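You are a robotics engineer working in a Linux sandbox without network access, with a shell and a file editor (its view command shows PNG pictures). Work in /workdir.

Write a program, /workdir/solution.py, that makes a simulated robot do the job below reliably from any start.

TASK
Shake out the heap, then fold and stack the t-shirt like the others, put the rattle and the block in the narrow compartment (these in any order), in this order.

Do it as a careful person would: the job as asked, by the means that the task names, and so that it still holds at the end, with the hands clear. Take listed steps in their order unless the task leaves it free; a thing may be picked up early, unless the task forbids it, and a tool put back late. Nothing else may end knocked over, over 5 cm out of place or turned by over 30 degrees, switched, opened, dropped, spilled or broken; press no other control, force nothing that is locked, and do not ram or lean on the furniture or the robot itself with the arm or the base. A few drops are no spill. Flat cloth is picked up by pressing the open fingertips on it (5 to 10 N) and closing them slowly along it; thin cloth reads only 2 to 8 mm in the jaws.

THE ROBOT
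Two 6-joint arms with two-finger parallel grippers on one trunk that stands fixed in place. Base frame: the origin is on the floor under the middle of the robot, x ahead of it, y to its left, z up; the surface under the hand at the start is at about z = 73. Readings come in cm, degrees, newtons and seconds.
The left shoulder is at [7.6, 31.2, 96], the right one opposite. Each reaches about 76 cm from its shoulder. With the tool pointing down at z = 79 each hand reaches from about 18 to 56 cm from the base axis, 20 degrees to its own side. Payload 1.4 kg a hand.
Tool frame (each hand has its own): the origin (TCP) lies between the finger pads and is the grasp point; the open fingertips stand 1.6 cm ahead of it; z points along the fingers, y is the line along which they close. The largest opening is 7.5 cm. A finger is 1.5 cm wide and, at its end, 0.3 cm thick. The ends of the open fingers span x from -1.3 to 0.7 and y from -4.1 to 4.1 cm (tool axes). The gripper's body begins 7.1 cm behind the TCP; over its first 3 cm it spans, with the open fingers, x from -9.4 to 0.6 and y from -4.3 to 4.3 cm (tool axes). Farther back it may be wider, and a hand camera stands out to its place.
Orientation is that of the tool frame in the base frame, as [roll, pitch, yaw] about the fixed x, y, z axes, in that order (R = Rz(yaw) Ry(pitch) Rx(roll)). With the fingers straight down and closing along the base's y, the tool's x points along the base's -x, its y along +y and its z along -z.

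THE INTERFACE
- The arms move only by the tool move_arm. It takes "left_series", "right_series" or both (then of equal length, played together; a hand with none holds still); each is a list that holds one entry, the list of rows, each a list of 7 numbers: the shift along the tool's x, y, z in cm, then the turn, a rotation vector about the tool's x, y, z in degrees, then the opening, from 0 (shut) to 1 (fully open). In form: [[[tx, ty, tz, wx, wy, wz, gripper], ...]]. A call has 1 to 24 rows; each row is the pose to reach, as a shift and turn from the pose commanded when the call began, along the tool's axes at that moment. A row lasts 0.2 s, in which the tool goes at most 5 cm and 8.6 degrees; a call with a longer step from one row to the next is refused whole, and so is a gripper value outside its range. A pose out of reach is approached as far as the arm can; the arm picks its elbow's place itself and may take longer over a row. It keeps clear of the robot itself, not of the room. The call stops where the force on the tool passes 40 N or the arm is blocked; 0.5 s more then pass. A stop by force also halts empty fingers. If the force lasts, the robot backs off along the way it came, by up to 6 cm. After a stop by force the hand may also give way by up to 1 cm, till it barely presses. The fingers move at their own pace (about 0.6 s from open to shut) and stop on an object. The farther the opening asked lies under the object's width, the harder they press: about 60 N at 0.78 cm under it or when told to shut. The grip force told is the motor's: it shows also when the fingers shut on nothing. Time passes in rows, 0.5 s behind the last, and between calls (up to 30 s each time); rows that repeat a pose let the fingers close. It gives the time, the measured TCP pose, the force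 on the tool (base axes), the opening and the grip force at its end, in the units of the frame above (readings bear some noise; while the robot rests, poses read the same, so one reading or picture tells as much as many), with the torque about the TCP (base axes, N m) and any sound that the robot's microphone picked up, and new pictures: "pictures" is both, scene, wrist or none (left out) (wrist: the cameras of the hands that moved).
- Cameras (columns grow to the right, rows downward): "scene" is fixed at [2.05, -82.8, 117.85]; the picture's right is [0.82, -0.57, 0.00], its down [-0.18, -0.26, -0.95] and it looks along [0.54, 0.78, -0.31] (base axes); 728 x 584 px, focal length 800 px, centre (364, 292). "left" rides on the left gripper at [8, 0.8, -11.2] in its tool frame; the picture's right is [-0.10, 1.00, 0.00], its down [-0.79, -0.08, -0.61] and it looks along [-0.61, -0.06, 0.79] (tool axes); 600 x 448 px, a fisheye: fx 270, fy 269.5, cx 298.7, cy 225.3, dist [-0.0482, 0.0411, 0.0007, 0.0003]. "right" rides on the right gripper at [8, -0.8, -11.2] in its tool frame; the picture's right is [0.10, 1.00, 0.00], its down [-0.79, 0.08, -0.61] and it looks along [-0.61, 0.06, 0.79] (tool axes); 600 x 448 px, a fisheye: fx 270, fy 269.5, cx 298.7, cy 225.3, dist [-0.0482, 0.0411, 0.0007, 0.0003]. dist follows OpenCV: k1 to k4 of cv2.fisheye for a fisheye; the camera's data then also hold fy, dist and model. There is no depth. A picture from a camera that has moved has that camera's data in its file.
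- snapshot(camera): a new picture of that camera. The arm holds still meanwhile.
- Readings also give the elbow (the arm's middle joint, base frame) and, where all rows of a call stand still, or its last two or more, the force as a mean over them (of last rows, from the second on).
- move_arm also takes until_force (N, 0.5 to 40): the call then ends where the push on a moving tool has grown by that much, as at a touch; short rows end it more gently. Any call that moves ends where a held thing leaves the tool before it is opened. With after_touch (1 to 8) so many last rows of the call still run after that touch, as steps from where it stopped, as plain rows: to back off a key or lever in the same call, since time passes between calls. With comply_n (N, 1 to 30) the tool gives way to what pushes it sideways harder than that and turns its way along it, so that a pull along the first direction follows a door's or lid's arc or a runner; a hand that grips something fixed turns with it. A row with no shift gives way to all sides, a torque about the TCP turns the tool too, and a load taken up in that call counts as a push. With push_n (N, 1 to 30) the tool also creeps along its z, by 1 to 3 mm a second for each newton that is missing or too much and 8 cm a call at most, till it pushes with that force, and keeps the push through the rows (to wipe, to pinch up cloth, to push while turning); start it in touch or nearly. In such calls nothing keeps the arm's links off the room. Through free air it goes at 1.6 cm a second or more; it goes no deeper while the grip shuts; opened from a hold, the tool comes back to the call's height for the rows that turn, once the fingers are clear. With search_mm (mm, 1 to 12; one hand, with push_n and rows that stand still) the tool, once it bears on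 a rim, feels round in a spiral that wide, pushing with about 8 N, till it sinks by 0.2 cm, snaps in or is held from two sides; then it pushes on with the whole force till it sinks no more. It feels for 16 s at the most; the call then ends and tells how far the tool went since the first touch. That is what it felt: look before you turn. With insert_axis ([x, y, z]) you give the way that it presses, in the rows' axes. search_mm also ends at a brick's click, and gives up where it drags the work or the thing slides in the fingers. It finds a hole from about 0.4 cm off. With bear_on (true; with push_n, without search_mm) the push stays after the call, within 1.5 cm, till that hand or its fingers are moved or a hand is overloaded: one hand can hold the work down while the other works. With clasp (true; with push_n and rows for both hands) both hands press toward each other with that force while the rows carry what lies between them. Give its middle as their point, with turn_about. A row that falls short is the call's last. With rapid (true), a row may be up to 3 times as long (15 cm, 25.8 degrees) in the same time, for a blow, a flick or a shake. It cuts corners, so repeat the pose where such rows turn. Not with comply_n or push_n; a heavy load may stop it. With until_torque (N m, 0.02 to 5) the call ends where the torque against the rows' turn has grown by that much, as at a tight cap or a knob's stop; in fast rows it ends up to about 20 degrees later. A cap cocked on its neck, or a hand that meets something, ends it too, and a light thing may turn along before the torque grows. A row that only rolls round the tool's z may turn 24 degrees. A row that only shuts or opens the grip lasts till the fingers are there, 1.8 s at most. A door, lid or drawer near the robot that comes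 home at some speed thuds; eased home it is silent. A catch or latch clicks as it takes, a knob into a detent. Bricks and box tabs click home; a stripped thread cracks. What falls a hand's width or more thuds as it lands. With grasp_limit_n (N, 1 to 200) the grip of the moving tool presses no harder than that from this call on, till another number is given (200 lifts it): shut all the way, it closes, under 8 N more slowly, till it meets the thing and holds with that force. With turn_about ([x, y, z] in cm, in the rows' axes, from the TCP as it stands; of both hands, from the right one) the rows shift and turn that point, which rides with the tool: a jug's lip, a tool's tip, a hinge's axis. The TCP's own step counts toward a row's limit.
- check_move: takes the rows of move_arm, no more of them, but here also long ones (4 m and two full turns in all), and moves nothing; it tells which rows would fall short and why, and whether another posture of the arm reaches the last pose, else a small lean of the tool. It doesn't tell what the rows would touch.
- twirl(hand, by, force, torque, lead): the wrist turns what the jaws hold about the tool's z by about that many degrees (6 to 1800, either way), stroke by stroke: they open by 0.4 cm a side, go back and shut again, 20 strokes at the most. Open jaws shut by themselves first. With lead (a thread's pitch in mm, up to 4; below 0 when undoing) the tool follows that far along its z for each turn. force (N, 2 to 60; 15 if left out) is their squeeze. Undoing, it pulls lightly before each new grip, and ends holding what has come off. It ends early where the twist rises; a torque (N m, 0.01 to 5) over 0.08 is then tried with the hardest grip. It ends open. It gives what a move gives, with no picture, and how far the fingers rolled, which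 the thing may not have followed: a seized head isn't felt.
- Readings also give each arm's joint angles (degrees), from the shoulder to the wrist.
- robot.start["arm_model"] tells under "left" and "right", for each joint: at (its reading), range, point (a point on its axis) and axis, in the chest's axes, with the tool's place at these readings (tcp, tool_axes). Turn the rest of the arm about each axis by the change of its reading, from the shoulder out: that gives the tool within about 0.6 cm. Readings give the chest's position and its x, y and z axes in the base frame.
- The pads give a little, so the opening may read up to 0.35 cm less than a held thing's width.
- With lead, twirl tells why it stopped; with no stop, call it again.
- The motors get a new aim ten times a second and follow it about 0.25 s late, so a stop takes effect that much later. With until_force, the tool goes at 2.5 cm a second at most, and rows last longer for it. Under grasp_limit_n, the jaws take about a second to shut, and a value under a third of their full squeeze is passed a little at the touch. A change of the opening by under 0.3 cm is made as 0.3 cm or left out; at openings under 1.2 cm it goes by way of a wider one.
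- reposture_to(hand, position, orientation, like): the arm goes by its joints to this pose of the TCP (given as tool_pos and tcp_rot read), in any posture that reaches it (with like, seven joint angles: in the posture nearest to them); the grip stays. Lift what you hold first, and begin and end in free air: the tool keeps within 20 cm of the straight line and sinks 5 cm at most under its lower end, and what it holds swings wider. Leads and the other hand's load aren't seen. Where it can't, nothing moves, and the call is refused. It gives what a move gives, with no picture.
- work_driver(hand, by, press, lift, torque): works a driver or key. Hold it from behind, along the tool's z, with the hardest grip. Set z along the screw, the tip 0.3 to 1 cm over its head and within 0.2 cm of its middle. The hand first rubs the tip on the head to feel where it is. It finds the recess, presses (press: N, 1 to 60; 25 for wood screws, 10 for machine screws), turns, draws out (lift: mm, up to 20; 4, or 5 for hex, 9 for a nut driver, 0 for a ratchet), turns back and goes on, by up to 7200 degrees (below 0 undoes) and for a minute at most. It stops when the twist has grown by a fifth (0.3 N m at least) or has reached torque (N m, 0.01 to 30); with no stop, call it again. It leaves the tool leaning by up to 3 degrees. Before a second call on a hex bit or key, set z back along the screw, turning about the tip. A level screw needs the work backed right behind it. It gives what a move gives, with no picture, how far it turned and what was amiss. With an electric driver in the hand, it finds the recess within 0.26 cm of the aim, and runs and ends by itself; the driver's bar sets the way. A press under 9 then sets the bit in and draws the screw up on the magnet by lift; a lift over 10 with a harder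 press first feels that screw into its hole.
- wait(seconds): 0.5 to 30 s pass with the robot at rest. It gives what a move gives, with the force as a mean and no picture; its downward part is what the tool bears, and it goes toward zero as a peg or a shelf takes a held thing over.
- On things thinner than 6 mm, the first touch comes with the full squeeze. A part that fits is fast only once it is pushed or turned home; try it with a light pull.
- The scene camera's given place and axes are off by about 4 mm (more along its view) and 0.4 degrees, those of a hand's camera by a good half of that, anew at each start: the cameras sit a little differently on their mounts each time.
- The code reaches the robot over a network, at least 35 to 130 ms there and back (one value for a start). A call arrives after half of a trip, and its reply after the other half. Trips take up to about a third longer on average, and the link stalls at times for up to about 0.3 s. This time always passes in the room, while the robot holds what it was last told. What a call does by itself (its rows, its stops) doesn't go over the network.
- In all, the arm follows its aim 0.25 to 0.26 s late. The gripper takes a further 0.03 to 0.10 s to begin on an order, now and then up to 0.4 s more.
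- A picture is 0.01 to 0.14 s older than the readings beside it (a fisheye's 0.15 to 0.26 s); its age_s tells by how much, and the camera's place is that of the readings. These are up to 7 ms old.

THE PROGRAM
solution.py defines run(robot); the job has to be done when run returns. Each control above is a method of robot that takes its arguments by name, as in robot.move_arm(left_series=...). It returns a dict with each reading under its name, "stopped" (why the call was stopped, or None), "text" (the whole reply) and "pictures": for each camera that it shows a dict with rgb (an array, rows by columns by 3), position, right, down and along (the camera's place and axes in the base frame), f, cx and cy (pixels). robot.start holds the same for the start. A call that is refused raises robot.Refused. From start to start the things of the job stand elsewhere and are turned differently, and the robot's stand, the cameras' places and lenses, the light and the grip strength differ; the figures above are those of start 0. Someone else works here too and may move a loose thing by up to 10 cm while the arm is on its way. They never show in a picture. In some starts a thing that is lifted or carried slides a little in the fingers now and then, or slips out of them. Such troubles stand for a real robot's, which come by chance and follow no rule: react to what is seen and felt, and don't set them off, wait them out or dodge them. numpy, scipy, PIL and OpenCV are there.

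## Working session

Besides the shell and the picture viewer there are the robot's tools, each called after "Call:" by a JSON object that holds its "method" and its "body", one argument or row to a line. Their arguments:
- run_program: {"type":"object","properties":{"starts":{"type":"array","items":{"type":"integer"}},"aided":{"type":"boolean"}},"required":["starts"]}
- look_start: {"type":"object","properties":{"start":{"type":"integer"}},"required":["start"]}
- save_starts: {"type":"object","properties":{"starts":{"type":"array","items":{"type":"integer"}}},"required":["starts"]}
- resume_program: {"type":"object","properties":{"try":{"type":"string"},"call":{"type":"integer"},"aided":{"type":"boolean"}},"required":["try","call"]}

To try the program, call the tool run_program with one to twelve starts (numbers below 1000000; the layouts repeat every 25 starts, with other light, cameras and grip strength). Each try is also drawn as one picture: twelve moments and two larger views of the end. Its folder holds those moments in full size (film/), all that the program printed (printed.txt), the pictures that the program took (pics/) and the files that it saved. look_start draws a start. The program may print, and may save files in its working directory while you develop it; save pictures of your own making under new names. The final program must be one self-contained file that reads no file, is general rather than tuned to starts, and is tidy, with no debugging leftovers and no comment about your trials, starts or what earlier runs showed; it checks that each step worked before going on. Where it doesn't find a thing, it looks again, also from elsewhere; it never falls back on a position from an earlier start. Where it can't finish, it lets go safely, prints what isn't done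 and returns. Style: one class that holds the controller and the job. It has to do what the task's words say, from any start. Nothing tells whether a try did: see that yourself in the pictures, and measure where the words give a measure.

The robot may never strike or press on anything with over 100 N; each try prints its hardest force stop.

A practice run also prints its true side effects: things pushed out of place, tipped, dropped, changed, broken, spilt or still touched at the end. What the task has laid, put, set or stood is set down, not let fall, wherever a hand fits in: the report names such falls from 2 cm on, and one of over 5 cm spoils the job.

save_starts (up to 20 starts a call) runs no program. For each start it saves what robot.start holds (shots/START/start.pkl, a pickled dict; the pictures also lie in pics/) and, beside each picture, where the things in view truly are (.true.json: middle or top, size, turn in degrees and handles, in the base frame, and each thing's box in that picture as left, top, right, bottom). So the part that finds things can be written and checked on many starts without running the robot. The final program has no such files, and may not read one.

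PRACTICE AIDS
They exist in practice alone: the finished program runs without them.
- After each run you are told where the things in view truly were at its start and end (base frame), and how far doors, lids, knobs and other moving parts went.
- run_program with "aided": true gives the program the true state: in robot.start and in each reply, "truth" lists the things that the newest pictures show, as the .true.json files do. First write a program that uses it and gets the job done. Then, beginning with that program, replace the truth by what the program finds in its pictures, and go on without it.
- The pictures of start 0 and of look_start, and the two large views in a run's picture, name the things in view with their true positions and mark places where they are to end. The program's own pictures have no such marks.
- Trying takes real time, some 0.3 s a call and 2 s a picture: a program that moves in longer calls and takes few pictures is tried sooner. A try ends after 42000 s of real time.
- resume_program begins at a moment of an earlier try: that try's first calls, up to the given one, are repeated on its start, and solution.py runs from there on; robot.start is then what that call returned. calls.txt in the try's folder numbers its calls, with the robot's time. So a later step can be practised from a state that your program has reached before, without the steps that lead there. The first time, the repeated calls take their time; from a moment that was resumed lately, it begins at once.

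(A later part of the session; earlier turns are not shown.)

```bash
cd /workdir/dev; sed -n 1,360p s/p3.py
```

```text
    # ---- Planning ----

    @staticmethod
    def spare_reach(hand, points, closing=None, limit=74.0):
        """How much farther or nearer points could lie: for carrying, or for a pinch that closes along a direction."""
        out = at(points - ROOT[hand], 0)
        if closing is not None:
            limit = 52 + 15.5 * np.minimum(np.abs((unit(out) * left_of(closing)).sum(-1)) + 0.2, 1)
        return np.min([limit - length(out), length(out) - 19, outside(points, *BEAM_OUTLINE) - 7], 0)

    def plan_tray(self, bundle):
        """Where the tray has to stand for both hands to reach its pile, and how strained that is."""
        shifts = np.stack(combinations(np.arange(-24, 45, 1.5), np.arange(-24, 49, 1.5), [0]), 1)
        tray = self.tray[0] + shifts, toward(max(azimuth(self.tray[1]), min(azimuth(bundle[1]) - 45, -10)))
        rim = corners(*tray, TRAY_SIZE)
        margins = [self.spare_reach(hand, spot(tray, -6.2 * SIDE[hand], PILE_IN_TRAY + ahead), limit=limit)
                   for hand in HANDS for ahead, limit in ((11.5, 74.5), (-5, 72))]
        margins += [58 - length(spot(tray, TOY_IN_COMPARTMENT["rattle"], COMPARTMENT_IN_TRAY) - ROOT["right"]),
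                    outside(spot(tray, 0, PILE_IN_TRAY), *BEAM_OUTLINE) - 14,
                    5 - outside(rim, *self.table, TABLE_SIZE).max(0), self.from_wall(rim).min(0),
                    outside(rim, *bundle, PILE_SIZE).min(0) - 2.5,
                    outside(corners(*bundle, PILE_SIZE)[:, None], *tray, TRAY_SIZE).min(0) - 2.5]
        cost = strain(margins) + 0.01 * length(shifts)
        return cost.min(), (tray[0][cost.argmin()], tray[1])

    def plan_shirt(self):
        """Where to lay the shirt: the middle of its hem and the direction of its collar."""
        right, ahead, angle = combinations(np.arange(-36, 25, 1.5), np.arange(-8, 7, 1.0), range(110, 261, 5))
        along = toward(angle)
        shirt = spot(self.table, right, ahead, 0) - 19 * along, along
        edge = spot(shirt, *SHIRT.T[..., None])
        margins = [1.5 - outside(edge, *self.table, TABLE_SIZE).max(0), self.from_wall(edge).min(0) - 2.5,
                   self.from_wall(spot(shirt, 0, -4)) - 2,
                   -outside(spot(shirt, 0, 39), *self.table, TABLE_SIZE),
                   outside(edge, *BEAM_OUTLINE).min(0) - 3,
                   self.spare_reach("left", spot(shirt, 3, 6), limit=70),
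                   self.spare_reach("right", spot(shirt, 16, 30), limit=71),
                   (220 - angle + azimuth(spot(shirt, -6, 18) - ROOT["right"])) / 4]
        for hand in HANDS:
            side = SIDE[hand]
            cuff = 23 * side - 1.6
            margins += [self.spare_reach(hand, spot(shirt, cuff, -1), limit=78),
                        self.from_wall(spot(shirt, cuff, -1)),
                        self.spare_reach(hand, spot(shirt, cuff, 25), limit=70),
                        self.spare_reach(hand, spot(shirt, 6 * side, 3.3), limit=70.5)]
            margins += [self.spare_reach(hand, spot(shirt, 6 * side, y), along) for y in (18, 36)]
            margins += [np.max([self.spare_reach(either, spot(shirt, x * side, y), left_of(along)) for either in HANDS], 0)
                        for x, y in ((21, 27), (14, 4.5))]
        moving_tray = np.minimum(strain([outside(edge, *self.tray, TRAY_SIZE).min(0) - 4]), 1)
        cost = strain(margins) + moving_tray + 0.004 * np.abs(angle - 180)
        best = np.argsort(cost)[:60]
        cost = cost[best] + [self.plan_tray((shirt[0][i] + 9.5 * along[i], along[i]))[0] for i in best]
        return shirt[0][best[cost.argmin()]], along[best[cost.argmin()]]

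    def plan_aside(self, shirt):
        """The nearest place along the table at which the tray leaves the fingers room around the shirt."""
        tray = self.tray[0] - np.outer([0, *range(5, 26)], left_of(self.table[1])), self.tray[1]
        gap = outside(spot(shirt, *SHIRT.T[..., None]), *tray, TRAY_SIZE).min(0)
        enough = (gap > 8) | (gap[0] > 5) | (outside(tray[0], *self.table, TABLE_SIZE) > -14) | (gap == gap[-1])
        return tray[0][enough.argmax()], tray[1]

    # ---- The shirt ----

    def lower(self, goals):
        """Come down on the table from above, till the fingertips press with a few newtons."""
        rows = {}
        for hand, (tip, _) in goals.items():
            out = at(tip - ROOT[hand], 0)
            beyond = min(2.7, 0.047 * length(out)) * (UP + 0.6 * unit(out))
            tips = at(tip, TABLE_Z + 0.2) + np.r_[np.outer([4, 1.8, 0.9, 0.4, 0], UP), -np.outer([0.25, 0.7, 1], beyond)]
            readings = self.room(hand, tips, np.array([self.pose(hand)[1]] * len(tips)))[0]
            rows[hand] = [(ROOT[hand] + tip, rot) for tip, rot in map(forward, readings)]
        self.send(rows)

    def pinch_poses(self, grips, opening, lean):
        """Poses for grips, and their cost. A grip is (point of the inner fingertip, way inward, closing azimuth, slack)."""
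        outward = {hand: -grip[1] * opening * JAWS / 2 for hand, grip in grips.items()}
        rots, cost = self.choose({hand: self.level(at(point, TABLE_Z + 0.2), closing, slack, lean, outward[hand])
                                  for hand, (point, _, closing, slack) in grips.items()})
        return {hand: (grips[hand][0] + rot[:, 1] * (rot[:, 1] @ outward[hand]), rot) for hand, rot in rots.items()}, cost

    def pinch(self, grips, opening, lean, least=0.14):
        """Pinch cloth, and again farther in where the jaws hold less than they should. Returns the hands' poses."""
        goals, cost = self.pinch_poses(grips, opening, lean)
        if cost > NO_ROOM:
            raise RuntimeError("the shirt is out of reach")
        self.opening.update(dict.fromkeys(grips, opening))
        self.reach({hand: (at(tip, TABLE_Z + 7.5), rot) for hand, (tip, rot) in goals.items()})
        empty = list(grips)
        for again in range(3):
            if again:
                self.opening.update(dict.fromkeys(empty, opening))
                goals.update({hand: (goals[hand][0] + 0.8 * grips[hand][1], goals[hand][1]) for hand in empty})
                self.trace([{hand: (at(goals[hand][0], TABLE_Z + 5), goals[hand][1]) for hand in empty}])
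            self.lower({hand: goals[hand] for hand in empty})
            self.jaws(empty, 0.0)
            empty = [hand for hand in grips if self.width(hand) < least - 0.03 * again]
            if not empty:
                return {hand: (at(tip, TABLE_Z + 0.5), rot) for hand, (tip, rot) in goals.items()}
        raise RuntimeError("the cloth could not be pinched")

    def shake(self, hands, swing):
        self.send({hand: [(self.aim[hand][0] + k * swing, self.aim[hand][1]) for k in (1, -1, 1, -1, 0)]
                   for hand in hands}, rapid=True)

    def release(self, ways, opening):
        """Open the jaws and draw each hand out of the cloth, along its way as far as it can, and then up."""
        self.jaws(ways, opening)
        try:
            self.trace([{hand: (self.pose(hand)[0] + way + unit(way) * more + rise * UP, self.pose(hand)[1])
                         for hand, way in ways.items()} for more, rise in ((0, 0.8), (2, 3.5), (2, 10))], 3)
        except RuntimeError:
            self.shift(ways, 10 * UP - sum(ways.values()) / len(ways))
        self.shake_off(ways)

    def shake_off(self, hands):
        """Make sure that no cloth clings to the raised fingers."""
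        for _ in range(4):
            self.jaws(hands, 0.0)
            hands = [hand for hand in hands if self.width(hand) > 0.05]
            if not hands:
                return
            self.jaws(hands, 0.75)
            self.shake(hands, 6 * UP)
        raise RuntimeError("the cloth clings to a finger")

    def turn_over(self, held, targets, height, tilt):
        """Carry pinched cloth in an arc to its targets, or else back. Returns the direction in which it went."""
        way = unit(at(sum(targets[hand] - held[hand][0] for hand in held), 0))
        try:
            self.trace([{hand: (tip + (targets[hand] - tip) * (1 - np.cos(t)) / 2 + height * np.sin(t) * UP,
                                about(left_of(way) * tilt * t / np.pi) @ rot) for hand, (tip, rot) in held.items()}
                        for t in np.linspace(0, np.pi, 9)[1:]], 2.8)
        except RuntimeError:
            self.trace([{hand: (tip + rise * UP, rot) for hand, (tip, rot) in held.items()} for rise in (4, 1)], 2.8)
            raise
        return way

    def heap_grips(self):
        """Grips on the two tips that stick out farthest from the heap toward either hand."""
        cloth = self.see_cloth(ring(at(self.heap, 75), 16), 74)
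        angles = np.arange(-60, 61, 2)
        ways = toward(azimuth(self.table[1]) + 108 + angles)
        way = ways[np.argmax(np.ptp(cloth @ ways.T, axis=0) - (angles / 35) ** 2)]
        left, right = farthest(cloth, way), farthest(cloth, -way)
        way = unit(left - right)
        cuff = cloth[length(cloth - left - 1.7 * left_of(way)) < 3].mean(0) - 0.5 * way
        inward = -toward(azimuth(way) + 22)
        return {"left": (cuff, inward, azimuth(inward), 90),
                "right": (right + 1.55 * way - 0.45 * left_of(way), 0 * way, azimuth(way) + 80, 45)}

    def pick_heap(self):
        """Take the heap by both sleeves, after passing the left one over if the left hand can't reach it."""
        for _ in range(3):
            grips = self.heap_grips()
            cuff, inward, _, _ = grips["left"]
            if length(cuff - ROOT["left"]) < 65:
                break
            tip, rot = self.pinch({"right": grips["left"]}, 0.45, 10)["right"]
            pull = unit(unit(at(ROOT["left"] - cuff, 0)) - 0.5 * inward) * (length(cuff - ROOT["left"]) - 59)
            self.trace([{"right": (tip + pull * t + 1.2 * UP, rot)} for t in (0.2, 1)], 2.5)
            self.release({"right": 1.5 * unit(pull)}, 0.4)
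            self.heap = self.heap + pull / 2
        held = self.pinch(grips, 0.55, 15, 0.17)
        self.heap = None
        return held

    def pick_sleeves(self, shirt):
        """Take a badly laid shirt by its outermost ends, to shake it out once more."""
        cloth, grips = self.see_shirt(shirt), {}
        for hand in HANDS:
            out = spot((0, shirt[1]), 0.97 * SIDE[hand], 0.26, 0)
            grips[hand] = cloth[length(cloth - farthest(cloth, out)) < 3.7].mean(0), -out, azimuth(out), 90
        return self.pinch(grips, 0.55, 15)

    def shake_out(self, held, shirt):
        """Hold the shirt up by its sleeves, shake it, and lay it down from the hem to the shoulders."""
        span, middle = held["left"][0] - held["right"][0], (held["left"][0] + held["right"][0]) / 2
        across = -left_of(shirt[1])
        swivel = wrap(azimuth(across) - azimuth(span))
        rots = {hand: tool(azimuth(rot[:, 1]) - 98 + swivel, 10) for hand, (_, rot) in held.items()}

        def station(half, ahead, z, *more):
            tips = {hand: self.within_reach(hand, spot(shirt, half * SIDE[hand] - 1.6, ahead, z)) for hand in HANDS}
            best, _ = self.choose({hand: self.bent(hand, [tips[hand] + shift for shift in (0, *more)], rots[hand], across)
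                                   for hand in HANDS})
            return {hand: (tips[hand], best[hand]) for hand in HANDS}

        rise = [{hand: (at(middle + (spot(shirt, 0, 21) - middle) * t, z)
                        + SIDE[hand] * max(half, length(span) / 2) * toward(azimuth(span) + swivel * t),
                        turn("z", swivel * t) @ held[hand][1]) for hand in HANDS}
                for t, z, half in ((0, 84, 0), (0.3, 97, 13.5), (0.7, 105, 16))]
        self.trace(rise + [station(max(19, length(span) / 2), 21, 109), station(23, 21, 109, 4 * shirt[1], -4 * shirt[1])])
        half = length(self.measured("left") - self.measured("right")) / 2
        self.shake(HANDS, 4 * shirt[1])
        self.trace([station(half, *place) for place in ((-3, 101), (1.5, 90.7), (15.5, 77), (24.5, 74))], 3.5)
        if min(map(self.width, HANDS)) < 0.05:
            raise RuntimeError("a sleeve slipped out of the fingers")
        self.release({hand: 0.3 * SIDE[hand] * across for hand in HANDS}, 0.5)

    def see_shirt(self, shirt, z=73.5):
        return self.see_cloth(spot(shirt, *SHIRT.T), z)

    @staticmethod
    def align(cloth, shirt, body):
        """The shirt's frame, corrected by its hem and by the first cm of its sides."""
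        for _ in range(2):
            x, y = within(shirt, cloth)
            hem = np.percentile(y[np.abs(x - np.median(x)) < 8], 0.7)
            levels = [level for level in range(3, body) if np.any(np.abs(y - hem - level) < 0.5)]
            middles = [np.percentile(x[np.abs(y - hem - level) < 0.5], [0, 100]).mean() for level in levels]
            slope = np.clip(np.polyfit(levels, middles, 1)[0], -0.12, 0.12)
            offset = np.median(middles - slope * np.array(levels))
            shirt = spot(shirt, offset, hem, 0), unit(shirt[1] - left_of(shirt[1]) * slope)
        return shirt

    def brush(self, shirt, strokes, deeper):
        """Hold the shirt down near its hem with the left hand, and sweep its flaps open with the right, just above it."""
        yaw, lean = combinations(range(-120, 121, 10), range(18, 47, 4))
        cost = 0.3 * np.abs(yaw) + np.abs(lean - 42)
        points = {"left": spot(shirt, 3, 5.5, TABLE_Z + 0.2), "right": spot(shirt, *strokes[0].start, strokes[0].z)}
        rots, _ = self.choose({hand: ([point, point + 6 * UP], tool(azimuth(shirt[1]) + 100 * SIDE[hand] + yaw, lean), cost)
                               for hand, point in points.items()})
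        self.opening = dict.fromkeys(HANDS, 0.0)
        self.reach({hand: (points[hand] + 6 * UP, rots[hand]) for hand in HANDS})
        self.lower({"left": (points["left"], rots["left"])})
        for stroke in strokes:
            stations = [{"right": (spot(shirt, *place, stroke.z - deeper + rise), rots["right"])}
                        for place, rises in ((stroke.start, (5, 0.8, 0)), (stroke.end, (0, 6))) for rise in rises]
            self.trace(stations[:2], 3.5)
            with suppress(RuntimeError):
                self.trace(stations[2:], 2.5)
        self.trace([{"right": (spot(shirt, *place, TABLE_Z + 8), rots["right"])} for place in (strokes[-1].end, (-8, 27))])
        self.shift(["left"], 9 * UP)

    def covers(self, cloth, shirt, places, slack=0.5):
        """Whether there is cloth at these places of the shirt's frame, as far as they lie on the table."""
        points = spot(shirt, *np.transpose(places))
        return all(length(cloth - point).min() < slack for point in points[outside(points, *self.table, TABLE_SIZE) < -1])

    def smooth(self, shirt):
        """Stroke the laid shirt toward its collar and its sleeves till it lies open. Returns its frame."""
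        cloth, strokes = self.see_shirt(shirt), STROKES[:2]
        if not self.covers(cloth, shirt, [(8, 8), (-8, 8), (8, 18), (-8, 18)]):
            raise RuntimeError("the shirt did not fall open")
        shirt = self.align(cloth, shirt, 15)
        for deeper, slack in ((0, 0.5), (0.15, 2), (0.25, 3.5)):
            self.brush(shirt, strokes, deeper)
            cloth = self.see_shirt(shirt)
            shirt = self.align(cloth, shirt, 19)
            if not self.covers(cloth, shirt, [(11, 3), (-11, 3), (11, 16), (-11, 16)]):
                break
            strokes = [stroke for stroke in STROKES if not self.covers(cloth, shirt, stroke.opens, slack)]
            if not strokes:
                return shirt
        raise RuntimeError("the shirt does not lie open")

    def spread(self, shirt):
        """Shake the shirt out and lay it flat. Returns its frame."""
        self.shake_out(self.pick_sleeves(shirt) if self.heap is None else self.pick_heap(), shirt)
        return self.smooth(shirt)

    def fold_edge(self, point, inward, target, opening, height):
        """Fold an edge of the shirt over, with the hand that gets at it best."""
        grip = point, inward, azimuth(inward), 30
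        hand = min(HANDS, key=lambda hand: self.pinch_poses({hand: grip}, opening, 10)[1] + abs(length(target - ROOT[hand]) - 40))
        way = self.turn_over(self.pinch({hand: grip}, opening, 10), {hand: target}, height, 48)
        self.release({hand: way * (1 + height / 6)}, 0.3)

    def fold_sleeve(self, shirt, cloth, side):
        """Carry a sleeve across the chest, which folds that side of the shirt in."""
        out = spot((0, shirt[1]), 0.97 * side, -0.26, 0)
        chest = (np.abs(within(shirt, cloth)[1] - 27) < 2) & (outside(cloth, *self.table, TABLE_SIZE) < -1.5)
        point = farthest(cloth[chest], out, 2) - 2.6 * out
        x, y = within(shirt, point)
        crease, slant, z = (8.2, 1.5, 75.8) if side > 0 else (-9.15, 2.3, 75.2)
        self.fold_edge(point, -out, spot(shirt, 2 * crease - x, y + slant, z), 0.5, 0.7 * (abs(x) - 8))

    def fold_hem(self, strip, cloth, side):
        """Fold in a corner of the hem that has not come over with the sleeve."""
        x, y = within(strip, cloth)
        level, out = max(4.5, y[(y < 13) & (side * x > 8.3)].mean()), -side * left_of(strip[1])
        point = farthest(cloth[np.abs(y - level) < 0.7], out) - 3.2 * out
        travel = np.interp(np.max(side * x[y < 13]), [10.5, 11.7, 13.5], [4.4, 6, 6.8])
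        self.fold_edge(point, -out, at(point - travel * out, 74.6), 0.7, 3.5)

    def fold_sides(self, shirt):
        """Fold in the sleeves, then the sides near the hem, till a straight strip is left. Returns its points."""
        for step in range(7):
            cloth = self.see_shirt(shirt, 73.8)
            x, y = within(shirt, cloth)
            if np.ptp(y) < 31 or abs(y.min()) > 6:
                raise RuntimeError("the shirt is crumpled")
            chest = x[np.abs(y - 26) < 3]
            sleeves = [side for side in (-1, 1) if np.max(side * chest) > 14]
            widths = {side: np.percentile(side * (x[y < y.min() + 13] - chest.mean()), 99.7) for side in (1, -1)}
            wider, slack = max(widths, key=widths.get), 0.5 * max(0, step - 3)
            if sleeves:
                for side in sleeves:
                    self.fold_sleeve(shirt, cloth, side)
            elif widths[wider] - slack > (9.8 if sum(widths.values()) > 19.2 else 11):
                self.fold_hem((spot(shirt, chest.mean(), y.min()), shirt[1]), cloth, wider)
            else:
                return cloth
        raise RuntimeError("the shirt's sides stick out")

    @staticmethod
    def axis(cloth, along):
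        """The frame at the rear end of an oblong of cloth, and its length."""
        for _ in range(2):
            y = cloth @ along
            rear, front = cloth[y < y.min() + 7.5].mean(0), cloth[y > y.max() - 7.5].mean(0)
            along = unit(front - rear)
        y = (cloth - rear) @ along
        return (rear + along * y.min(), along), np.ptp(y)

    def pinch_end(self, cloth, frame, inset, opening):
        """Pinch both corners at the rear end of an oblong; its left corner goes to the hand on that side."""
        x, y = within(frame, cloth)
        sides = np.percentile(x[np.abs(y - 4.5) < 0.5], [0, 100]) + [2.5, -2.5]
        points = [spot(frame, side, y[np.abs(x - side) < 0.5].min() + inset) for side in sides]
        points.sort(key=lambda point: -point[1])
        grips = {hand: (point, frame[1], azimuth(frame[1]), 30) for hand, point in zip(HANDS, points)}
        return self.pinch(grips, opening, 33, 0.19)

    def fold(self, shirt):
        """Fold the sides in and lay the shoulders over onto the hem, so that the collar shows. Returns the bundle's frame."""
        cloth = self.fold_sides(shirt)
        top, size = self.axis(cloth, -shirt[1])
        held = self.pinch_end(cloth, top, 3.8, 0.65)
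        targets = {hand: spot(top, 1.03 * within(top, tip)[0], size - 4.3, 75.3) for hand, (tip, _) in held.items()}
        way = self.turn_over(held, targets, 11, 0)
        self.release(dict.fromkeys(HANDS, 4 * way), 0.4)
        return spot(top, 0, size - PILE_SIZE[0] / 2), top[1]

    def see_bundle(self, bundle, z):
        return self.see_cloth(at(corners(*bundle, PILE_SIZE + 6), z), z)

    def stack(self, bundle, pile):
        """Lift the bundle by the corners of its fold and lay it on the pile, collar first."""
        cloth = self.see_bundle(bundle, 74.5)
        fold, size = self.axis(cloth, bundle[1])
        if abs(size - PILE_SIZE[0]) > 6 or outside(cloth, *self.tray, TRAY_SIZE).min() < -2:
            raise RuntimeError("no folded shirt lies beside the tray")
        held = self.pinch_end(cloth, fold, 4.4, 0.9)
        hang, across = size - 4.6, left_of(pile[1])
        sides = {hand: within(fold, self.measured(hand))[0] for hand in HANDS}
        swivel = wrap(azimuth(pile[1]) - azimuth(fold[1]))
        lift = [{hand: (tip + fold[1] * hang * ahead + rise * UP, rot) for hand, (tip, rot) in held.items()}
                for ahead, rise in ((0.07, 0.42 * hang), (0.34, 0.82 * hang), (0.8, hang), (0.5, hang + 9.5))]
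        lay = [{hand: self.within_reach(hand, spot(pile, sides[hand] - 0.5, size / 2 + 0.3 - hang * np.cos(t) + np.sin(t) ** 2,
                                                   79 + 0.93 * hang * np.sin(t))) for hand in HANDS}
               for t in np.radians([85, 70, 50, 30, 15, 0])]
        rots, _ = self.choose({hand: self.bent(hand, [lay[-1][hand], lay[-3][hand]], turn("z", swivel) @ held[hand][1], across)
                               for hand in HANDS})
        start, end = spot(fold, 0, 1.2 + 0.5 * hang), spot(pile, 0, size / 2 + 2)
        carry = [{hand: (spot((start + (end - start) * t, toward(azimuth(fold[1]) + swivel * t)), sides[hand], 0, 83 + hang - t),
                         about(t * rotation_vector(rots[hand] @ rot.T)) @ rot) for hand, (_, rot) in held.items()}
                 for t in (0.33, 0.67, 1)]
        self.trace(lift + carry, 3)
```

```bash
cd /workdir/dev; sed -n 361,704p s/p3.py
```

```text
        self.trace([{hand: (tips[hand], rots[hand]) for hand in HANDS} for tips in lay], 2.5)
        self.settle(lay[-1])
        self.release({hand: 0.6 * SIDE[hand] * across - 2.5 * pile[1] for hand in HANDS}, 0.45)
        self.stacked = True

    @staticmethod
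    def pushes(cloth, edge, slack):
        """Start and end points for pushing in what sticks out ahead of an edge of the pile, given as a flat frame."""
        x, y = within(edge, cloth)
        beyond = {place: np.max(y[np.abs(x - place) < 2.6], initial=0) for place in (-7, -2.3, 2.3, 7)}
        return [spot(edge, place, [out + 2, 0.3], PILE_Z - 0.6) for place, out in beyond.items() if out > 0.8 and y.max() > slack]

    def tuck(self, pushes):
        """Push an edge of the shirt in with the shut fingers of the hand that gets at it best."""
        yaw, lean = combinations(range(0, 360, 15), range(1, 46, 4))
        points = [*pushes[0], *pushes[-1], pushes[-1][0] + 7 * UP, pushes[0][0] + 7 * UP]
        choices = [self.choose({hand: (points, tool(yaw, lean), np.abs(lean - 13) + abs(length(points[0] - ROOT[hand]) - 40))})
                   for hand in HANDS]
        rots, cost = min(choices, key=lambda choice: choice[1])
        if cost < 200:
            [(hand, rot)] = rots.items()
            self.opening[hand] = 0.0
            self.reach({hand: (points[-1], rot)})
            way = [start + (end - start) * t + rise * UP for start, end in pushes
                   for t, rise in ((0, 3), (0, 0.6), (0, 0), (0.8, 0), (1, 0), (0.4, 0.3), (0.2, 3))]
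            self.trace([{hand: (tip, rot)} for tip in way + [way[-1] + 4 * UP]], 1.5)

    def square_up(self, pile):
        """Push in the edges of the stacked shirt that stick out over those of the pile."""
        offset = pile[0] - self.tray[0]
        for again in range(4):
            view = self.find_tray()
            pile = self.tray[0] + offset, pile[1]
            near = outside(GRID, *pile, PILE_SIZE) < 8
            cloth = GRID[morph(self.from_above(view, PILE_Z + 1.2, view.cloth)[0] & near, cv2.MORPH_OPEN, 1)]
            if len(cloth) < 100 * CELLS_PER_CM ** 2:
                raise RuntimeError("the shirt is not on the pile")
            edges = [(pile[0] + out * half, out)
                     for out, half in zip(toward(azimuth(pile[1]) + np.array([-90, 90, 0, 180])), PILE_SIZE[[1, 1, 0, 0]] / 2)]
            todo = [self.pushes(cloth, edge, 1.2 + 0.2 * again) for edge in edges]
            if again == 3 or not any(todo):
                break
            for pushes in filter(None, todo):
                with suppress(*self.troubles):
                    self.attempt(self.tuck, pushes, tries=1)
        if max(abs(within(edge, cloth)[1].max()) for edge in edges) > 2.5:
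            raise RuntimeError("the shirt's edges are off those of the pile")

    # ---- The tray ----

    def find_tray(self):
        """Look at the tray afresh. Returns the view of it."""
        view = self.view_of(at(corners(*self.tray, TRAY_SIZE + 6), RIM_Z), ["right"])
        tray = self.see_tray([view]) or self.see_tray(self.survey())
        if tray is None:
            raise RuntimeError("the tray is not in view")
        self.tray = tray[0], tray[1] * np.sign(tray[1] @ self.tray[1])
        return view

    def clear_of_beam(self, tray, leeway, swivels=(0,)):
        """A place within leeway of the given one at which the stack stays best clear of the robot's beam."""
        radius, angle, swivel = combinations(np.linspace(0, leeway, 8), range(0, 360, 15), swivels)
        moved = tray[0] + radius[:, None] * toward(angle), toward(azimuth(tray[1]) + swivel)
        stack = perimeter(corners(spot(moved, 0, PILE_IN_TRAY), moved[1], PILE_SIZE), 40)
        cost = (radius + radius ** 2 / (leeway + 1) + 0.25 * np.abs(swivel)
                + 3 * (np.maximum(1 - outside(stack, *BEAM_OUTLINE), 0) ** 2).sum(0)
                + 40 * np.maximum(1.2 - self.from_wall(corners(*moved, TRAY_SIZE)).min(0), 0))
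        return moved[0][cost.argmin()], moved[1][cost.argmin()]

    def tray_path(self, start, goal):
        shift, swivel = goal[0] - start[0], wrap(azimuth(goal[1]) - azimuth(start[1]))
        return [self.clear_of_beam((start[0] + shift * t, toward(azimuth(start[1]) + swivel * t)),
                                   length(shift) * t * (1 - t) * 1.5) for t in np.linspace(0, 1, 6)]

    def slide_tray(self, goal):
        """Slide the tray by a side of its rim."""
        shift, swivel = goal[0] - self.tray[0], wrap(azimuth(goal[1]) - azimuth(self.tray[1]))
        path, options = self.tray_path(self.tray, goal), []
        for right, ahead in ((-12.1, 13.5), (12.1, 13.5), (-12.1, 4), (12.1, 4), (-12.1, -7), (12.1, -7)):
            tips = [spot(tray, right, ahead, 74.3) for tray in path]
            points, rots, cost = self.level(tips[0], azimuth(self.tray[1]) + 90, 0, 10)
            cost = cost + self.crowding("right", [tips[-1], tips[-1] + 7 * UP], turn("z", swivel) @ rots)
            rots, cost = self.choose({"right": (points, rots, cost)})
            lever = abs((tips[0] - self.tray[0]) @ left_of(unit(shift)))
            cost += lever + (ahead < 9) * (15 + 100 * self.stacked) + 10 * (right > 0)
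            if self.heap is not None:
                cost += 30 * max(0, 17 - length(tips[0] - self.heap))
            options.append((cost, tips, rots["right"]))
        cost, tips, rot = min(options, key=lambda option: option[0])
        if cost > NO_ROOM:
            raise RuntimeError("the tray is out of reach")
        self.opening["right"] = 0.42
        self.reach({"right": (tips[0] + 9 * UP, rot)})
        self.trace([{"right": (tips[0] + 3 * UP, rot)}], 3)
        self.settle({"right": tips[0] + 3 * UP})
        self.shift(["right"], -3 * UP, step=1.5)
        self.jaws(["right"], 0.0)
        if 0.3 < self.width("right") < 1.5:
            self.tray = None
            try:
                self.trace([{"right": (tip, turn("z", swivel * t) @ rot)} for tip, t in zip(tips[1:], np.arange(1, 6) / 5)], 2)
                self.settle({"right": at(tips[-1], self.measured("right")[2])})
            finally:
                self.tray = goal[0] + at(self.measured("right") - tips[-1], 0), goal[1]
        self.jaws(["right"], 0.33)
        self.shift(["right"], 9 * UP)

    def bring_tray(self, goal, tolerance):
        """Slide the tray till it is seen to stand at the goal. Returns the last view of it."""
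        for slides in range(5):
            if slides:
                self.slide_tray(goal)
            view = self.find_tray()
            if max(length(self.tray[0] - goal[0]), 12 * length(self.tray[1] - goal[1])) < tolerance * (1 + slides / 5):
                return view
        raise RuntimeError("the tray did not get to its place")

    # ---- The toys ----

    def toy_grips(self, name, hand):
        """Fingertip points, rotations and costs of the ways in which a hand can take a toy."""
        middle, along = self.toys[name]
        sides, rolls = ((0, 180), (-20, 0, 20)) if name == "rattle" else ((0, 90, 180, 270), (0,))
        side, off, lean, roll = combinations(sides, range(-40, 41, 10), range(-20, 65, 7), rolls)
        yaw = azimuth(along) + side + off
        rots = about(toward(yaw) * roll[:, None]) @ tool(yaw, lean)
        spans = rots[:, :, 1] * TOY_OPENING[name] * JAWS / 2
        tips = at(middle + 1.2 * rots[:, :, 2], np.maximum(middle[2] - 1.25, TABLE_Z + 0.15 + np.abs(spans[:, 2:])))
        cost = (0.5 * np.abs(lean - 10) + off ** 2 / 20 + np.abs(roll)
                + self.crowding(hand, [tips, hover(tips, rots), tips + 8 * UP], rots))
        fingers = middle + np.array([spans, -spans])
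        cost += 60 * np.maximum(1.5 - np.abs(outside(fingers, *self.tray, TRAY_SIZE)).min(0), 0)
        for other in self.toys.keys() - {name}:
            cost += 60 * np.maximum(2 - outside(fingers, *self.toys[other], TOY_SIZE[other]).min(0), 0)
        return tips, rots, cost

    def easiest(self, names):
        return min(names, key=lambda name: min(self.toy_grips(name, hand)[2].min() for hand in HANDS))

    def plan_carry(self, name, hand, places):
        """The best way for a hand to take a toy to one of the places (point, azimuths or None, cost)."""
        tips, rots, cost = self.toy_grips(name, hand)
        best, plans = np.argsort(cost)[:60], []
        for place, angles, extra in places:
            grip, angle, roll = combinations(best, range(0, 360, 20) if angles is None else angles,
                                             (-20, -10, 0, 10, 20) if name == "rattle" else (0,))
            held_along = azimuth(rots[grip][:, :, 1]) - 90
            turns = about(toward(angle) * roll[:, None]) @ turn("z", angle - held_along)
            down, there = place + turns @ (tips[grip] - self.toys[name][0])[..., None] @ [1], turns @ rots[grip]
            total = (cost[grip] + extra + np.abs(roll) + 100 * np.abs(there[:, 2, 1]) ** 2
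                     + self.crowding(hand, [down, down + 10 * UP], there))
            i = total.argmin()
            plans.append((total[i], hand, (tips[grip[i]], rots[grip[i]]), (down[i], there[i]), (place, toward(angle[i]))))
        return min(plans, key=lambda plan: plan[0])

    def search_toys(self, names):
        """Look over the table, stretch by stretch and from other places, till these toys are found."""
        for right in (-13, 13, -40, 40):
            if not set(names) <= self.toys.keys():
                self.toys.update(self.see_toys(self.view_of(ring(spot(self.table, right, 0), 22)), None))
        for sweep in (0, 1):
            if not set(names) <= self.toys.keys():
                self.note_toys(self.survey(sweep))

    def find_toy(self, name):
        """Look for a toy where it was last known to be, and then everywhere."""
        last = self.toys.pop(name, None)
        if last is not None:
            self.toys.update(self.see_toys(self.view_of(ring(last[0], 17)), None))
        self.search_toys([name])
        if name not in self.toys:
            raise RuntimeError(f"the {name} was not found")

    def carry_toy(self, name, places):
        """Pick a toy up and set it down at one of the places."""
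        for _ in range(5):
            cost, hand, (tip, rot), _, _ = min((self.plan_carry(name, hand, places) for hand in HANDS), key=lambda plan: plan[0])
            if cost > NO_ROOM:
                raise RuntimeError(f"the {name} is out of reach")
            self.opening[hand] = 1.0
            self.reach({hand: (hover(tip, rot), rot)})
            seen = self.see_toys(self.look([hand])[0], None).get(name)
            if seen is None or length(seen[0] - self.toys[name][0]) > 3:
                self.find_toy(name)
                continue
            self.toys[name] = seen
            cost, _, (tip, rot), (down, there), result = self.plan_carry(name, hand, places)
            if cost < NO_ROOM and self.take_toy(name, hand, tip, rot):
                break
            self.find_toy(name)
        else:
            raise RuntimeError(f"the {name} could not be picked up")
        self.travel({hand: (at(down, max(81, self.ground(down, 12) + 5)), there)}, 81.5)
        self.toys[name] = result
        self.set_down(hand, down, there)

    def set_down(self, hand, tip, rot):
        """Lower a held toy in small steps till it bears the hand, and let it go."""
        self.trace([{hand: (tip + 4.5 * UP, rot)}], 3)
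        self.settle({hand: tip + 4.5 * UP})
        for drop in (2.7, 0.6, 0.6, 0.5, 0.4):
            self.shift([hand], -drop * UP, step=1.0)
            if self.measured(hand)[2] - self.pose(hand)[0][2] > 0.75:
                break
        self.jaws([hand], min(1.0, (self.width(hand) + 1.6) / JAWS))
        self.shift([hand], 2 * UP - 2 * rot[:, 2], 12 * UP - 2 * rot[:, 2], step=3)

    def take_toy(self, name, hand, tip, rot):
        """Grip a toy and lift it. Returns whether it is held."""
        self.opening[hand] = TOY_OPENING[name]
        near = (tip + hover(tip, rot)) / 2
        self.trace([{hand: (hover(tip, rot), rot)}, {hand: (near, rot)}])
        self.settle({hand: near})
        self.shift([hand], tip - near, step=1.0)
        if self.measured(hand)[2] < tip[2] + 2:
            self.jaws([hand], 0.0)
        held = self.opening[hand] == 0 and 0.7 < self.width(hand) < 4.4
        if not held:
            self.jaws([hand], TOY_OPENING[name])
        self.shift([hand], 8 * UP, step=2)
        return held and self.width(hand) > 0.7

    def free_places(self, name, taken, wanted):
        """Places for a toy on the bare table, away from its edges and the taken rectangles, and near a point."""
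        right, ahead = combinations(range(-52, 53, 2), range(-19, 18, 2))
        points = spot(self.table, right, ahead, MIDDLE_Z[name])
        taken = taken + [(*toy, TOY_SIZE[other]) for other, toy in self.toys.items() if other != name]
        gap = np.min([outside(points, *area) for area in taken + [(*self.tray, TRAY_SIZE), BEAM_OUTLINE]], 0)
        brink = np.minimum(TABLE_SIZE[1] / 2 - np.abs(right), TABLE_SIZE[0] / 2 + ahead)
        places = []
        for hand in HANDS:
            cost = (15 * np.maximum(TOY_SIZE[name][0] / 2 + 5 - gap, 0) + 0.3 * length(points - wanted)
                    + 3 * np.maximum(np.abs(length(points - ROOT[hand]) - 38) - 12, 0) + 0.4 * np.maximum(16 - brink, 0) ** 2)
            places += [(points[i], None, cost[i]) for i in np.argsort(cost)[:12:4]]
        return places

    def make_room(self, shirt):
        """Set aside the toys that lie where the shirt or the tray will be, and the tray if it is in the way."""
        aside, near = self.plan_aside(shirt), self.plan_tray((spot(shirt, 0, 9.5), shirt[1]))[1]
        taken = [(spot(shirt, 0, 10), shirt[1], (20, 32)), (spot(shirt, 0, 28), shirt[1], (22, 48)),
                 (self.heap, self.table[1], (22, 24))]
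        taken += [(*tray, TRAY_SIZE) for tray in self.tray_path(aside, near)]
        self.search_toys(TOYS)
        names = [name for name, toy in self.toys.items()
                 if min(outside(corners(*toy, TOY_SIZE[name]), *area).min() for area in taken) < 3]
        while names:
            name = self.easiest(names)
            self.carry_toy(name, self.free_places(name, taken, self.toys[name][0]))
            names.remove(name)
        if length(aside[0] - self.tray[0]) > 3:
            self.bring_tray(aside, 2)

    def packed(self, name):
        compartment = spot(self.tray, 0, COMPARTMENT_IN_TRAY), self.tray[1], (7.7, 23.4)
        ends = TOY_SIZE[name][:2] - 3.5
        return name in self.toys and outside(corners(*self.toys[name], ends), *compartment).max() < -0.5

    def pack_toy(self, name):
        """Put a toy into the compartment, by way of the table between the arms if no hand reaches both."""
        for _ in range(2):
            angles = azimuth(self.tray[1]) + np.array([90, -90] if name == "rattle" else [-30, -15, 0, 15, 30, 165, 180, 195])
            places = [(spot(self.tray, TOY_IN_COMPARTMENT[name], COMPARTMENT_IN_TRAY, MIDDLE_Z[name] + 0.6), angles, 0)]
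            if min(self.plan_carry(name, hand, places)[0] for hand in HANDS) < 130:
                break
            self.carry_toy(name, self.free_places(name, [], ROOT["right"] + 38 * toward(40)))
        self.carry_toy(name, places)
        self.toys.update(self.see_toys(self.find_tray(), None))

    def pack_toys(self):
        self.search_toys(TOYS)
        for _ in TOYS:
            loose = [name for name in self.toys if not self.packed(name)]
            if loose:
                self.pack_toy(self.easiest(loose))
        for name in TOYS:
            if not self.packed(name):
                raise RuntimeError(f"the {name} is not in the compartment")

    # ---- The job ----

    def let_go(self):
        """Set down whatever the hands hold, open them and raise them."""
        holding = {hand: self.pose(hand) for hand in HANDS if self.opening[hand] == 0 and self.width(hand) > 0.04}
        if holding:
            with suppress(*self.troubles):
                self.trace([{hand: (at(tip, min(tip[2], self.ground(tip, 2) + 1.5)), rot)
                             for hand, (tip, rot) in holding.items()}], 2.5)
        for hand in holding:
            with suppress(*self.troubles):
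                self.jaws([hand], min(1.0, (self.width(hand) + 2.5) / JAWS))
        for hand in HANDS:
            with suppress(*self.troubles):
                self.shift([hand], max(0, 82 - self.pose(hand)[0][2]) * UP, step=2.5)
            with suppress(*self.troubles):
                self.ease(hand)
        with suppress(*self.troubles):
            self.shift(HANDS, 7 * UP)

    def attempt(self, step, *arguments, tries=4):
        """Do a step; where it fails, let go and begin it anew."""
        for left in reversed(range(tries)):
            try:
                return step(*arguments)
            except self.troubles as trouble:
                print(f"{step.__name__}: {trouble}")
                self.let_go()
                if not left:
                    raise

    def stack_shirt(self):
        shirt = self.plan_shirt()
        self.attempt(self.make_room, shirt)
        bundle = self.attempt(self.fold, self.attempt(self.spread, shirt), tries=3)
        pile = self.see_pile(self.attempt(self.bring_tray, self.plan_tray(bundle)[1], 2))
        self.attempt(self.stack, bundle, pile, tries=3)
        self.attempt(self.square_up, pile, tries=2)

    def fill_compartment(self):
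        self.attempt(self.find_tray, tries=2)
        self.attempt(self.pack_toys, tries=6)

    def return_tray(self):
        goal = self.clear_of_beam(self.home, 3.9, range(-24, 25, 4))
        self.attempt(self.bring_tray, goal, min(1.3, 4.45 - length(goal[0] - self.home[0])), tries=2)

    def work(self):
        """Do the job part by part, and tell what is left undone."""
        try:
            self.attempt(self.take_stock, tries=2)
        except self.troubles as trouble:
            print(f"Not done: the whole job ({trouble}).")
            return
        for part, what in ((self.stack_shirt, "folding and stacking the shirt neatly"),
                           (self.fill_compartment, "putting the toys in the compartment"),
                           (self.return_tray, "putting the tray back")):
            try:
                part()
            except self.troubles as trouble:
                print(f"Not done: {what} ({trouble}).")
                self.let_go()


def run(robot):
    GiftPacker(robot).work()
```

```bash
cd /workdir/dev; cat lg.py; cat pk.py; cat sq.py; ls /workdir/runs | tail -5; ls /workdir/runs/*025* | head -20
```

```text
import sys,pickle,glob,os
exec(compile(''.join(open(f'/workdir/dev/s/p{i}.py').read() for i in (1,2,3)),'sol','exec'))
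np.set_printoptions(precision=1,suppress=True,linewidth=220,legacy='1.25')
def starts(run,arg='all'): return [p.split('start')[1] for p in sorted(glob.glob(f'/workdir/runs/{run}_start*'),key=lambda p:int(p.split('start')[1].split('_')[0])%25)] if arg=='all' else arg.split(',')
class Log:
    def __init__(s,run,start):
        s.E=[];f=open(f'/workdir/runs/{run}_start{start}/log2.pkl','rb');s.name=start
        try:
            while 1: s.E.append(pickle.load(f))
        except Exception: pass
        s.M={e['n']:e for e in s.E if e['kind']=='move'};s.g=GiftPacker(SimpleNamespace(start=s.E[0]['r'],Refused=KeyError))
    def at(s,n):
        e=s.M[n];g=s.g;g.__dict__.update({k:(dict(v) if isinstance(v,dict) else v) for k,v in e['state'].items()});g.reading=e['r'];g.aim=dict(s.M.get(n+1,e)['aim']);return g
    def pic(s,n,c): p=s.M[n]['r']['pictures'][c];return dict(p,rgb=cv2.imdecode(p['rgb'],1))
    def hands(s,n): return [h for h in HANDS if h+'_series' in s.M[n]['kw']]
    def view(s,n,h=None): h=h or s.hands(n)[0];return s.at(n).interpret(h,s.pic(n,h))
    def find(s,*words): return [n for n,e in s.M.items() if all(any(x in e['stage'] for x in w.split('|')) for w in words)]
    def truth(s,n,name):
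        for k in list(range(n,0,-1))+list(range(n,len(s.M))):
            T=[t for t in s.M[k]['r'].get('truth') or [] if name in t['name']]
            if T: return max(T,key=lambda t:t.get('centre',[0,0,0])[2])
    def rec(s,kind): return [e for e in s.E if e['kind']==kind]
    def top(s,n,frame,z,half,W,h=None):
        h=h or s.hands(n)[0];g=s.at(n);p=s.pic(n,h);eye,ax=g.camera(SimpleNamespace(hand=h,joints=g.joints(h,True)));u=(np.arange(W)-W/2)*2*half/W
        im=cv2.remap(p['rgb'],to_pixels(p,(spot(frame,u[None],-u[:,None],z)-eye)@ax.T),None,cv2.INTER_CUBIC).astype(float)
        im=np.clip(im*150/max(30,np.median(im)),0,255).astype(np.uint8);cv2.putText(im,f'{s.name}:{n}{h[0]}',(2,14),0,.5,(255,0,0),1)
        return im,lambda X:tuple(int(W/2+k*v*W/2/half) for k,v in zip((1,-1),within(frame,X)))
def sheet(rows):
    n=max(map(len,rows));z=0*next(r[0] for r in rows if r);cv2.imwrite('/tmp/v.png',np.vstack([np.hstack(r+[z]*(n-len(r))) for r in rows])[...,::-1])
def grid(ims,c): sheet([ims[i:i+c] for i in range(0,len(ims),c)])
"""pk.py RUN cols start:n:cam[:f] ..."""
from lg import *
cols=int(sys.argv[2]);W=min(728,1920//cols);H=int(W*.77);ims=[];C={}
for a in sys.argv[3:]:
    s,i,c=a.split(':')[:3]
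    if s not in C: C={s:Log(sys.argv[1],s)}
    try: im=C[s].pic(int(i),dict(l='left',r='right',s='scene')[c])['rgb']
    except Exception: im=np.zeros((400,600,3),np.uint8)
    if c!='s' and a.count(':')==2: im=im[:310,100:500]
    im=cv2.resize(im,(W,H),interpolation=cv2.INTER_AREA if im.shape[1]>W else cv2.INTER_CUBIC);cv2.putText(im,a,(4,16),0,.55,(255,0,0),2);ims.append(im)
grid(ims,cols)
"""sq.py RUN starts: the looks of square_up and the last look at the tray"""
from lg import *
ims=[];W=190
for s in starts(*sys.argv[1:3]):
    L=Log(sys.argv[1],s);u=lambda a:[n for n in a if n+1 not in a];ns=u(L.find('look','square_up'))
    if not ns: continue
    P=L.rec('see_pile')[-1];t0=L.M[P['n']+1]['state']['tray'];off=within(t0,P['out'][0]);da=azimuth(P['out'][1])-azimuth(t0[1]);row=[];txt=[]
    for n in (ns if len(ns)<5 else ns[:3]+ns[-1:])+u(L.find('look','find_tray'))[-1:]:
        t=[e for e in L.rec('see_tray') if e['n']==n][0]['out'];fr=(spot(t,*off),toward(azimuth(t[1])+da))
        im,px=L.top(n,fr,78.6,15,W);cv2.polylines(im,[np.array([px(p) for p in corners(*fr,PILE_SIZE)])],True,(255,255,0),1);row.append(im)
        v=L.view(n);c=GRID[morph(L.g.from_above(v,78.6,v.cloth)[0]&(outside(GRID,*fr,PILE_SIZE)<8),cv2.MORPH_OPEN,1)]
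        if len(c): x,y=within(fr,c);txt.append('L%+.1f R%+.1f F%+.1f C%+.1f'%(-x.min()-9,x.max()-9,-y.min()-9.95,y.max()-9.95))
    print(s,' | '.join(txt));ims+=row[:-1]+[0*row[0]]*(5-len(row))+row[-1:]
grid(ims,10)
025_start55
025_start63
025_start65
025_start94
025_start95
/workdir/runs/025_start106:
calls.txt
film
film.png
log2.pkl
pics
printed.txt
solution.py

/workdir/runs/025_start109:
calls.txt
film
film.png
log2.pkl
pics
printed.txt
solution.py

/workdir/runs/025_start134:
calls.txt
```

```bash
cd /workdir/dev; python sq.py 025 all
```

```text
152 L+0.1 R+2.2 F+1.5 C-1.4 | L+0.2 R+1.7 F+1.3 C-1.7 | L+0.2 R+1.6 F+1.3 C-1.6 | L+0.3 R+1.6 F+1.1 C-1.4 | L+0.1 R+1.5 F+1.2 C-1.5
106 L+1.1 R+0.1 F-1.1 C+0.3 | L+1.3 R+0.2 F-0.7 C-0.0
134 L-0.5 R+0.7 F+0.4 C-0.5 | L-0.6 R+0.0 F+0.2 C-0.4
109 L+1.2 R+2.0 F-0.3 C+1.2 | L+0.3 R+2.1 F+0.2 C+0.4 | L+0.3 R+1.8 F+0.2 C+0.4 | L+0.5 R+1.1 F+0.2 C+0.5 | L+0.2 R+0.7 F+0.7 C+0.3
63 L+0.3 R+0.1 F-0.9 C+0.8 | L+0.5 R+0.1 F-0.9 C+0.9
65 L+2.2 R-1.7 F-1.5 C+0.8 | L+1.7 R-1.6 F-1.5 C+0.7 | L+1.4 R-1.7 F-1.5 C+0.8 | L+1.7 R-1.5 F-1.4 C+0.7
42 L+3.9 R-1.1 F-1.3 C+1.2 | L+2.7 R-1.1 F-1.0 C+0.4 | L+2.3 R-1.1 F-0.9 C+0.3 | L+2.0 R-1.0 F-0.9 C+0.2 | L+2.0 R-1.2 F-1.2 C+0.4
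94 L-0.1 R+0.6 F-0.7 C+1.0 | L+0.1 R+0.7 F-0.9 C+1.4
95 L+0.7 R+0.8 F-0.1 C-0.7 | L+0.9 R+0.9 F+0.1 C-0.7
46 L+2.1 R-1.2 F-0.5 C+0.6 | L+1.3 R-1.1 F-0.6 C+0.6 | L+1.0 R-0.7 F-1.0 C+0.8
```

View /tmp/v.png

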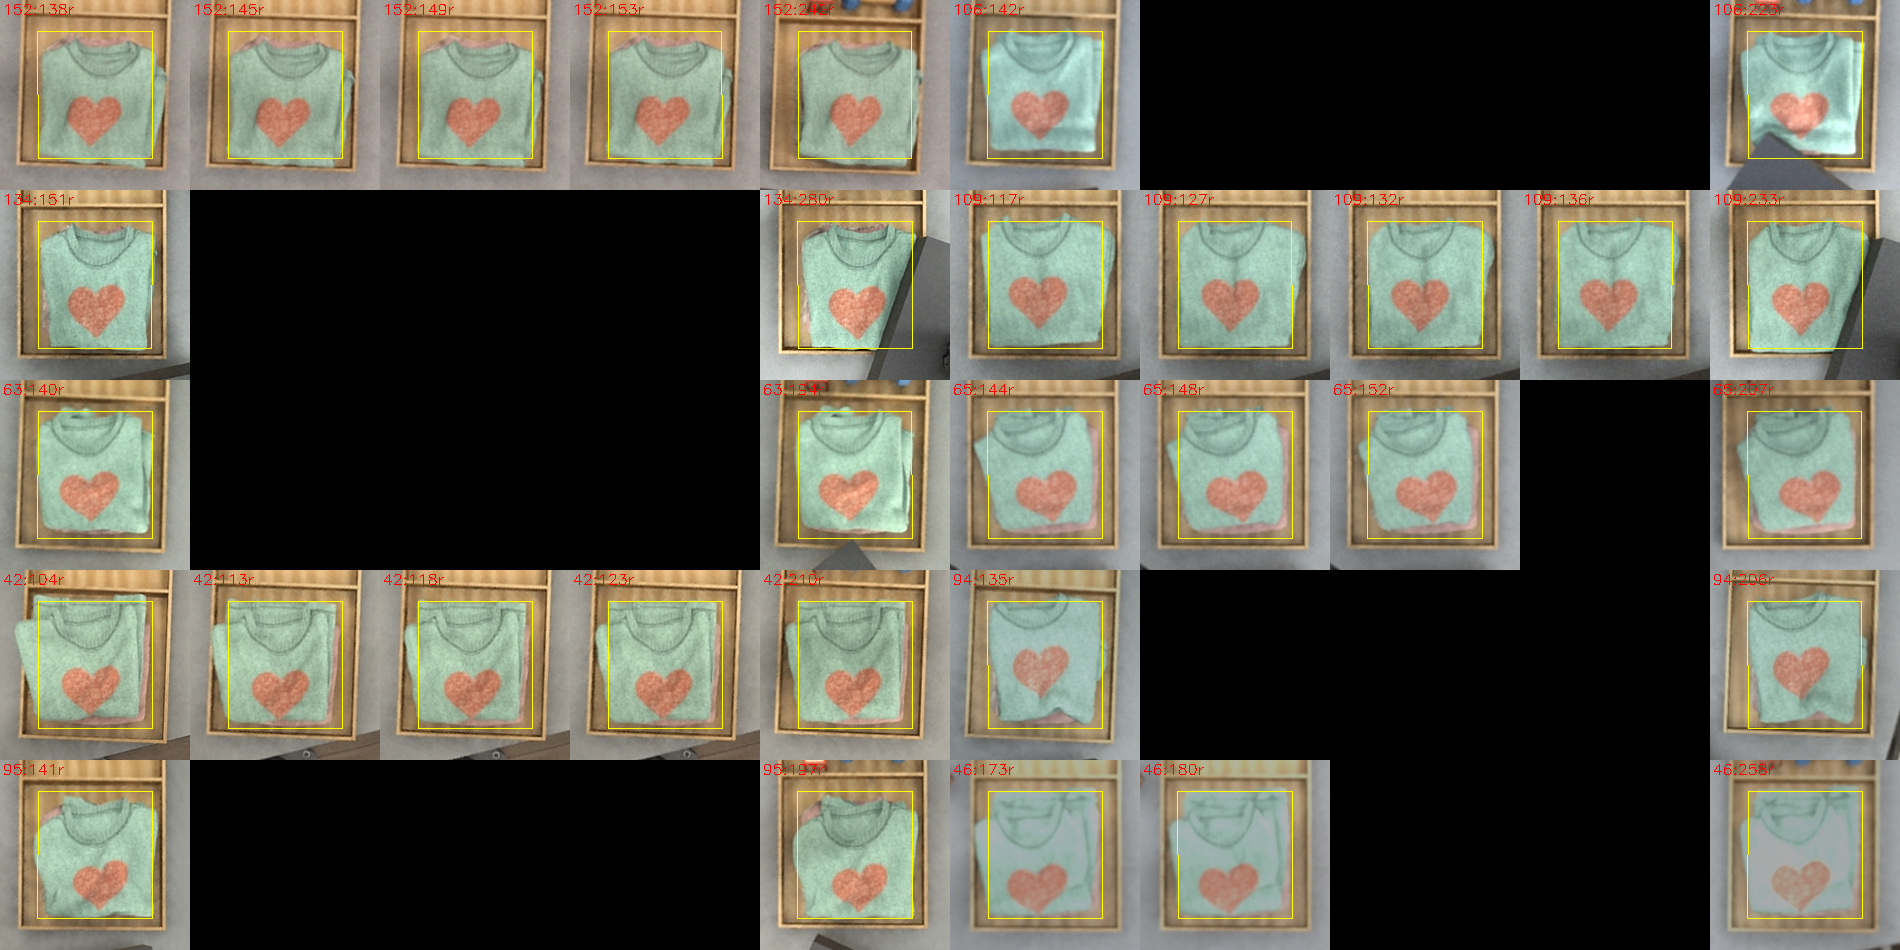

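```bash
cd /workdir/runs; for s in 106 109 95; do echo == $s; cat 025_start$s/printed.txt | tail -8 | cut -c1-300; done; ls 025_start106/film
```

```text
== 106
== 109
== 95
00_0s.png
01_34s.png
02_62s.png
03_88s.png
04_114s.png
05_138s.png
06_175s.png
07_203s.png
08_247s.png
09_291s.png
10_366s.png
11_441s.png
```

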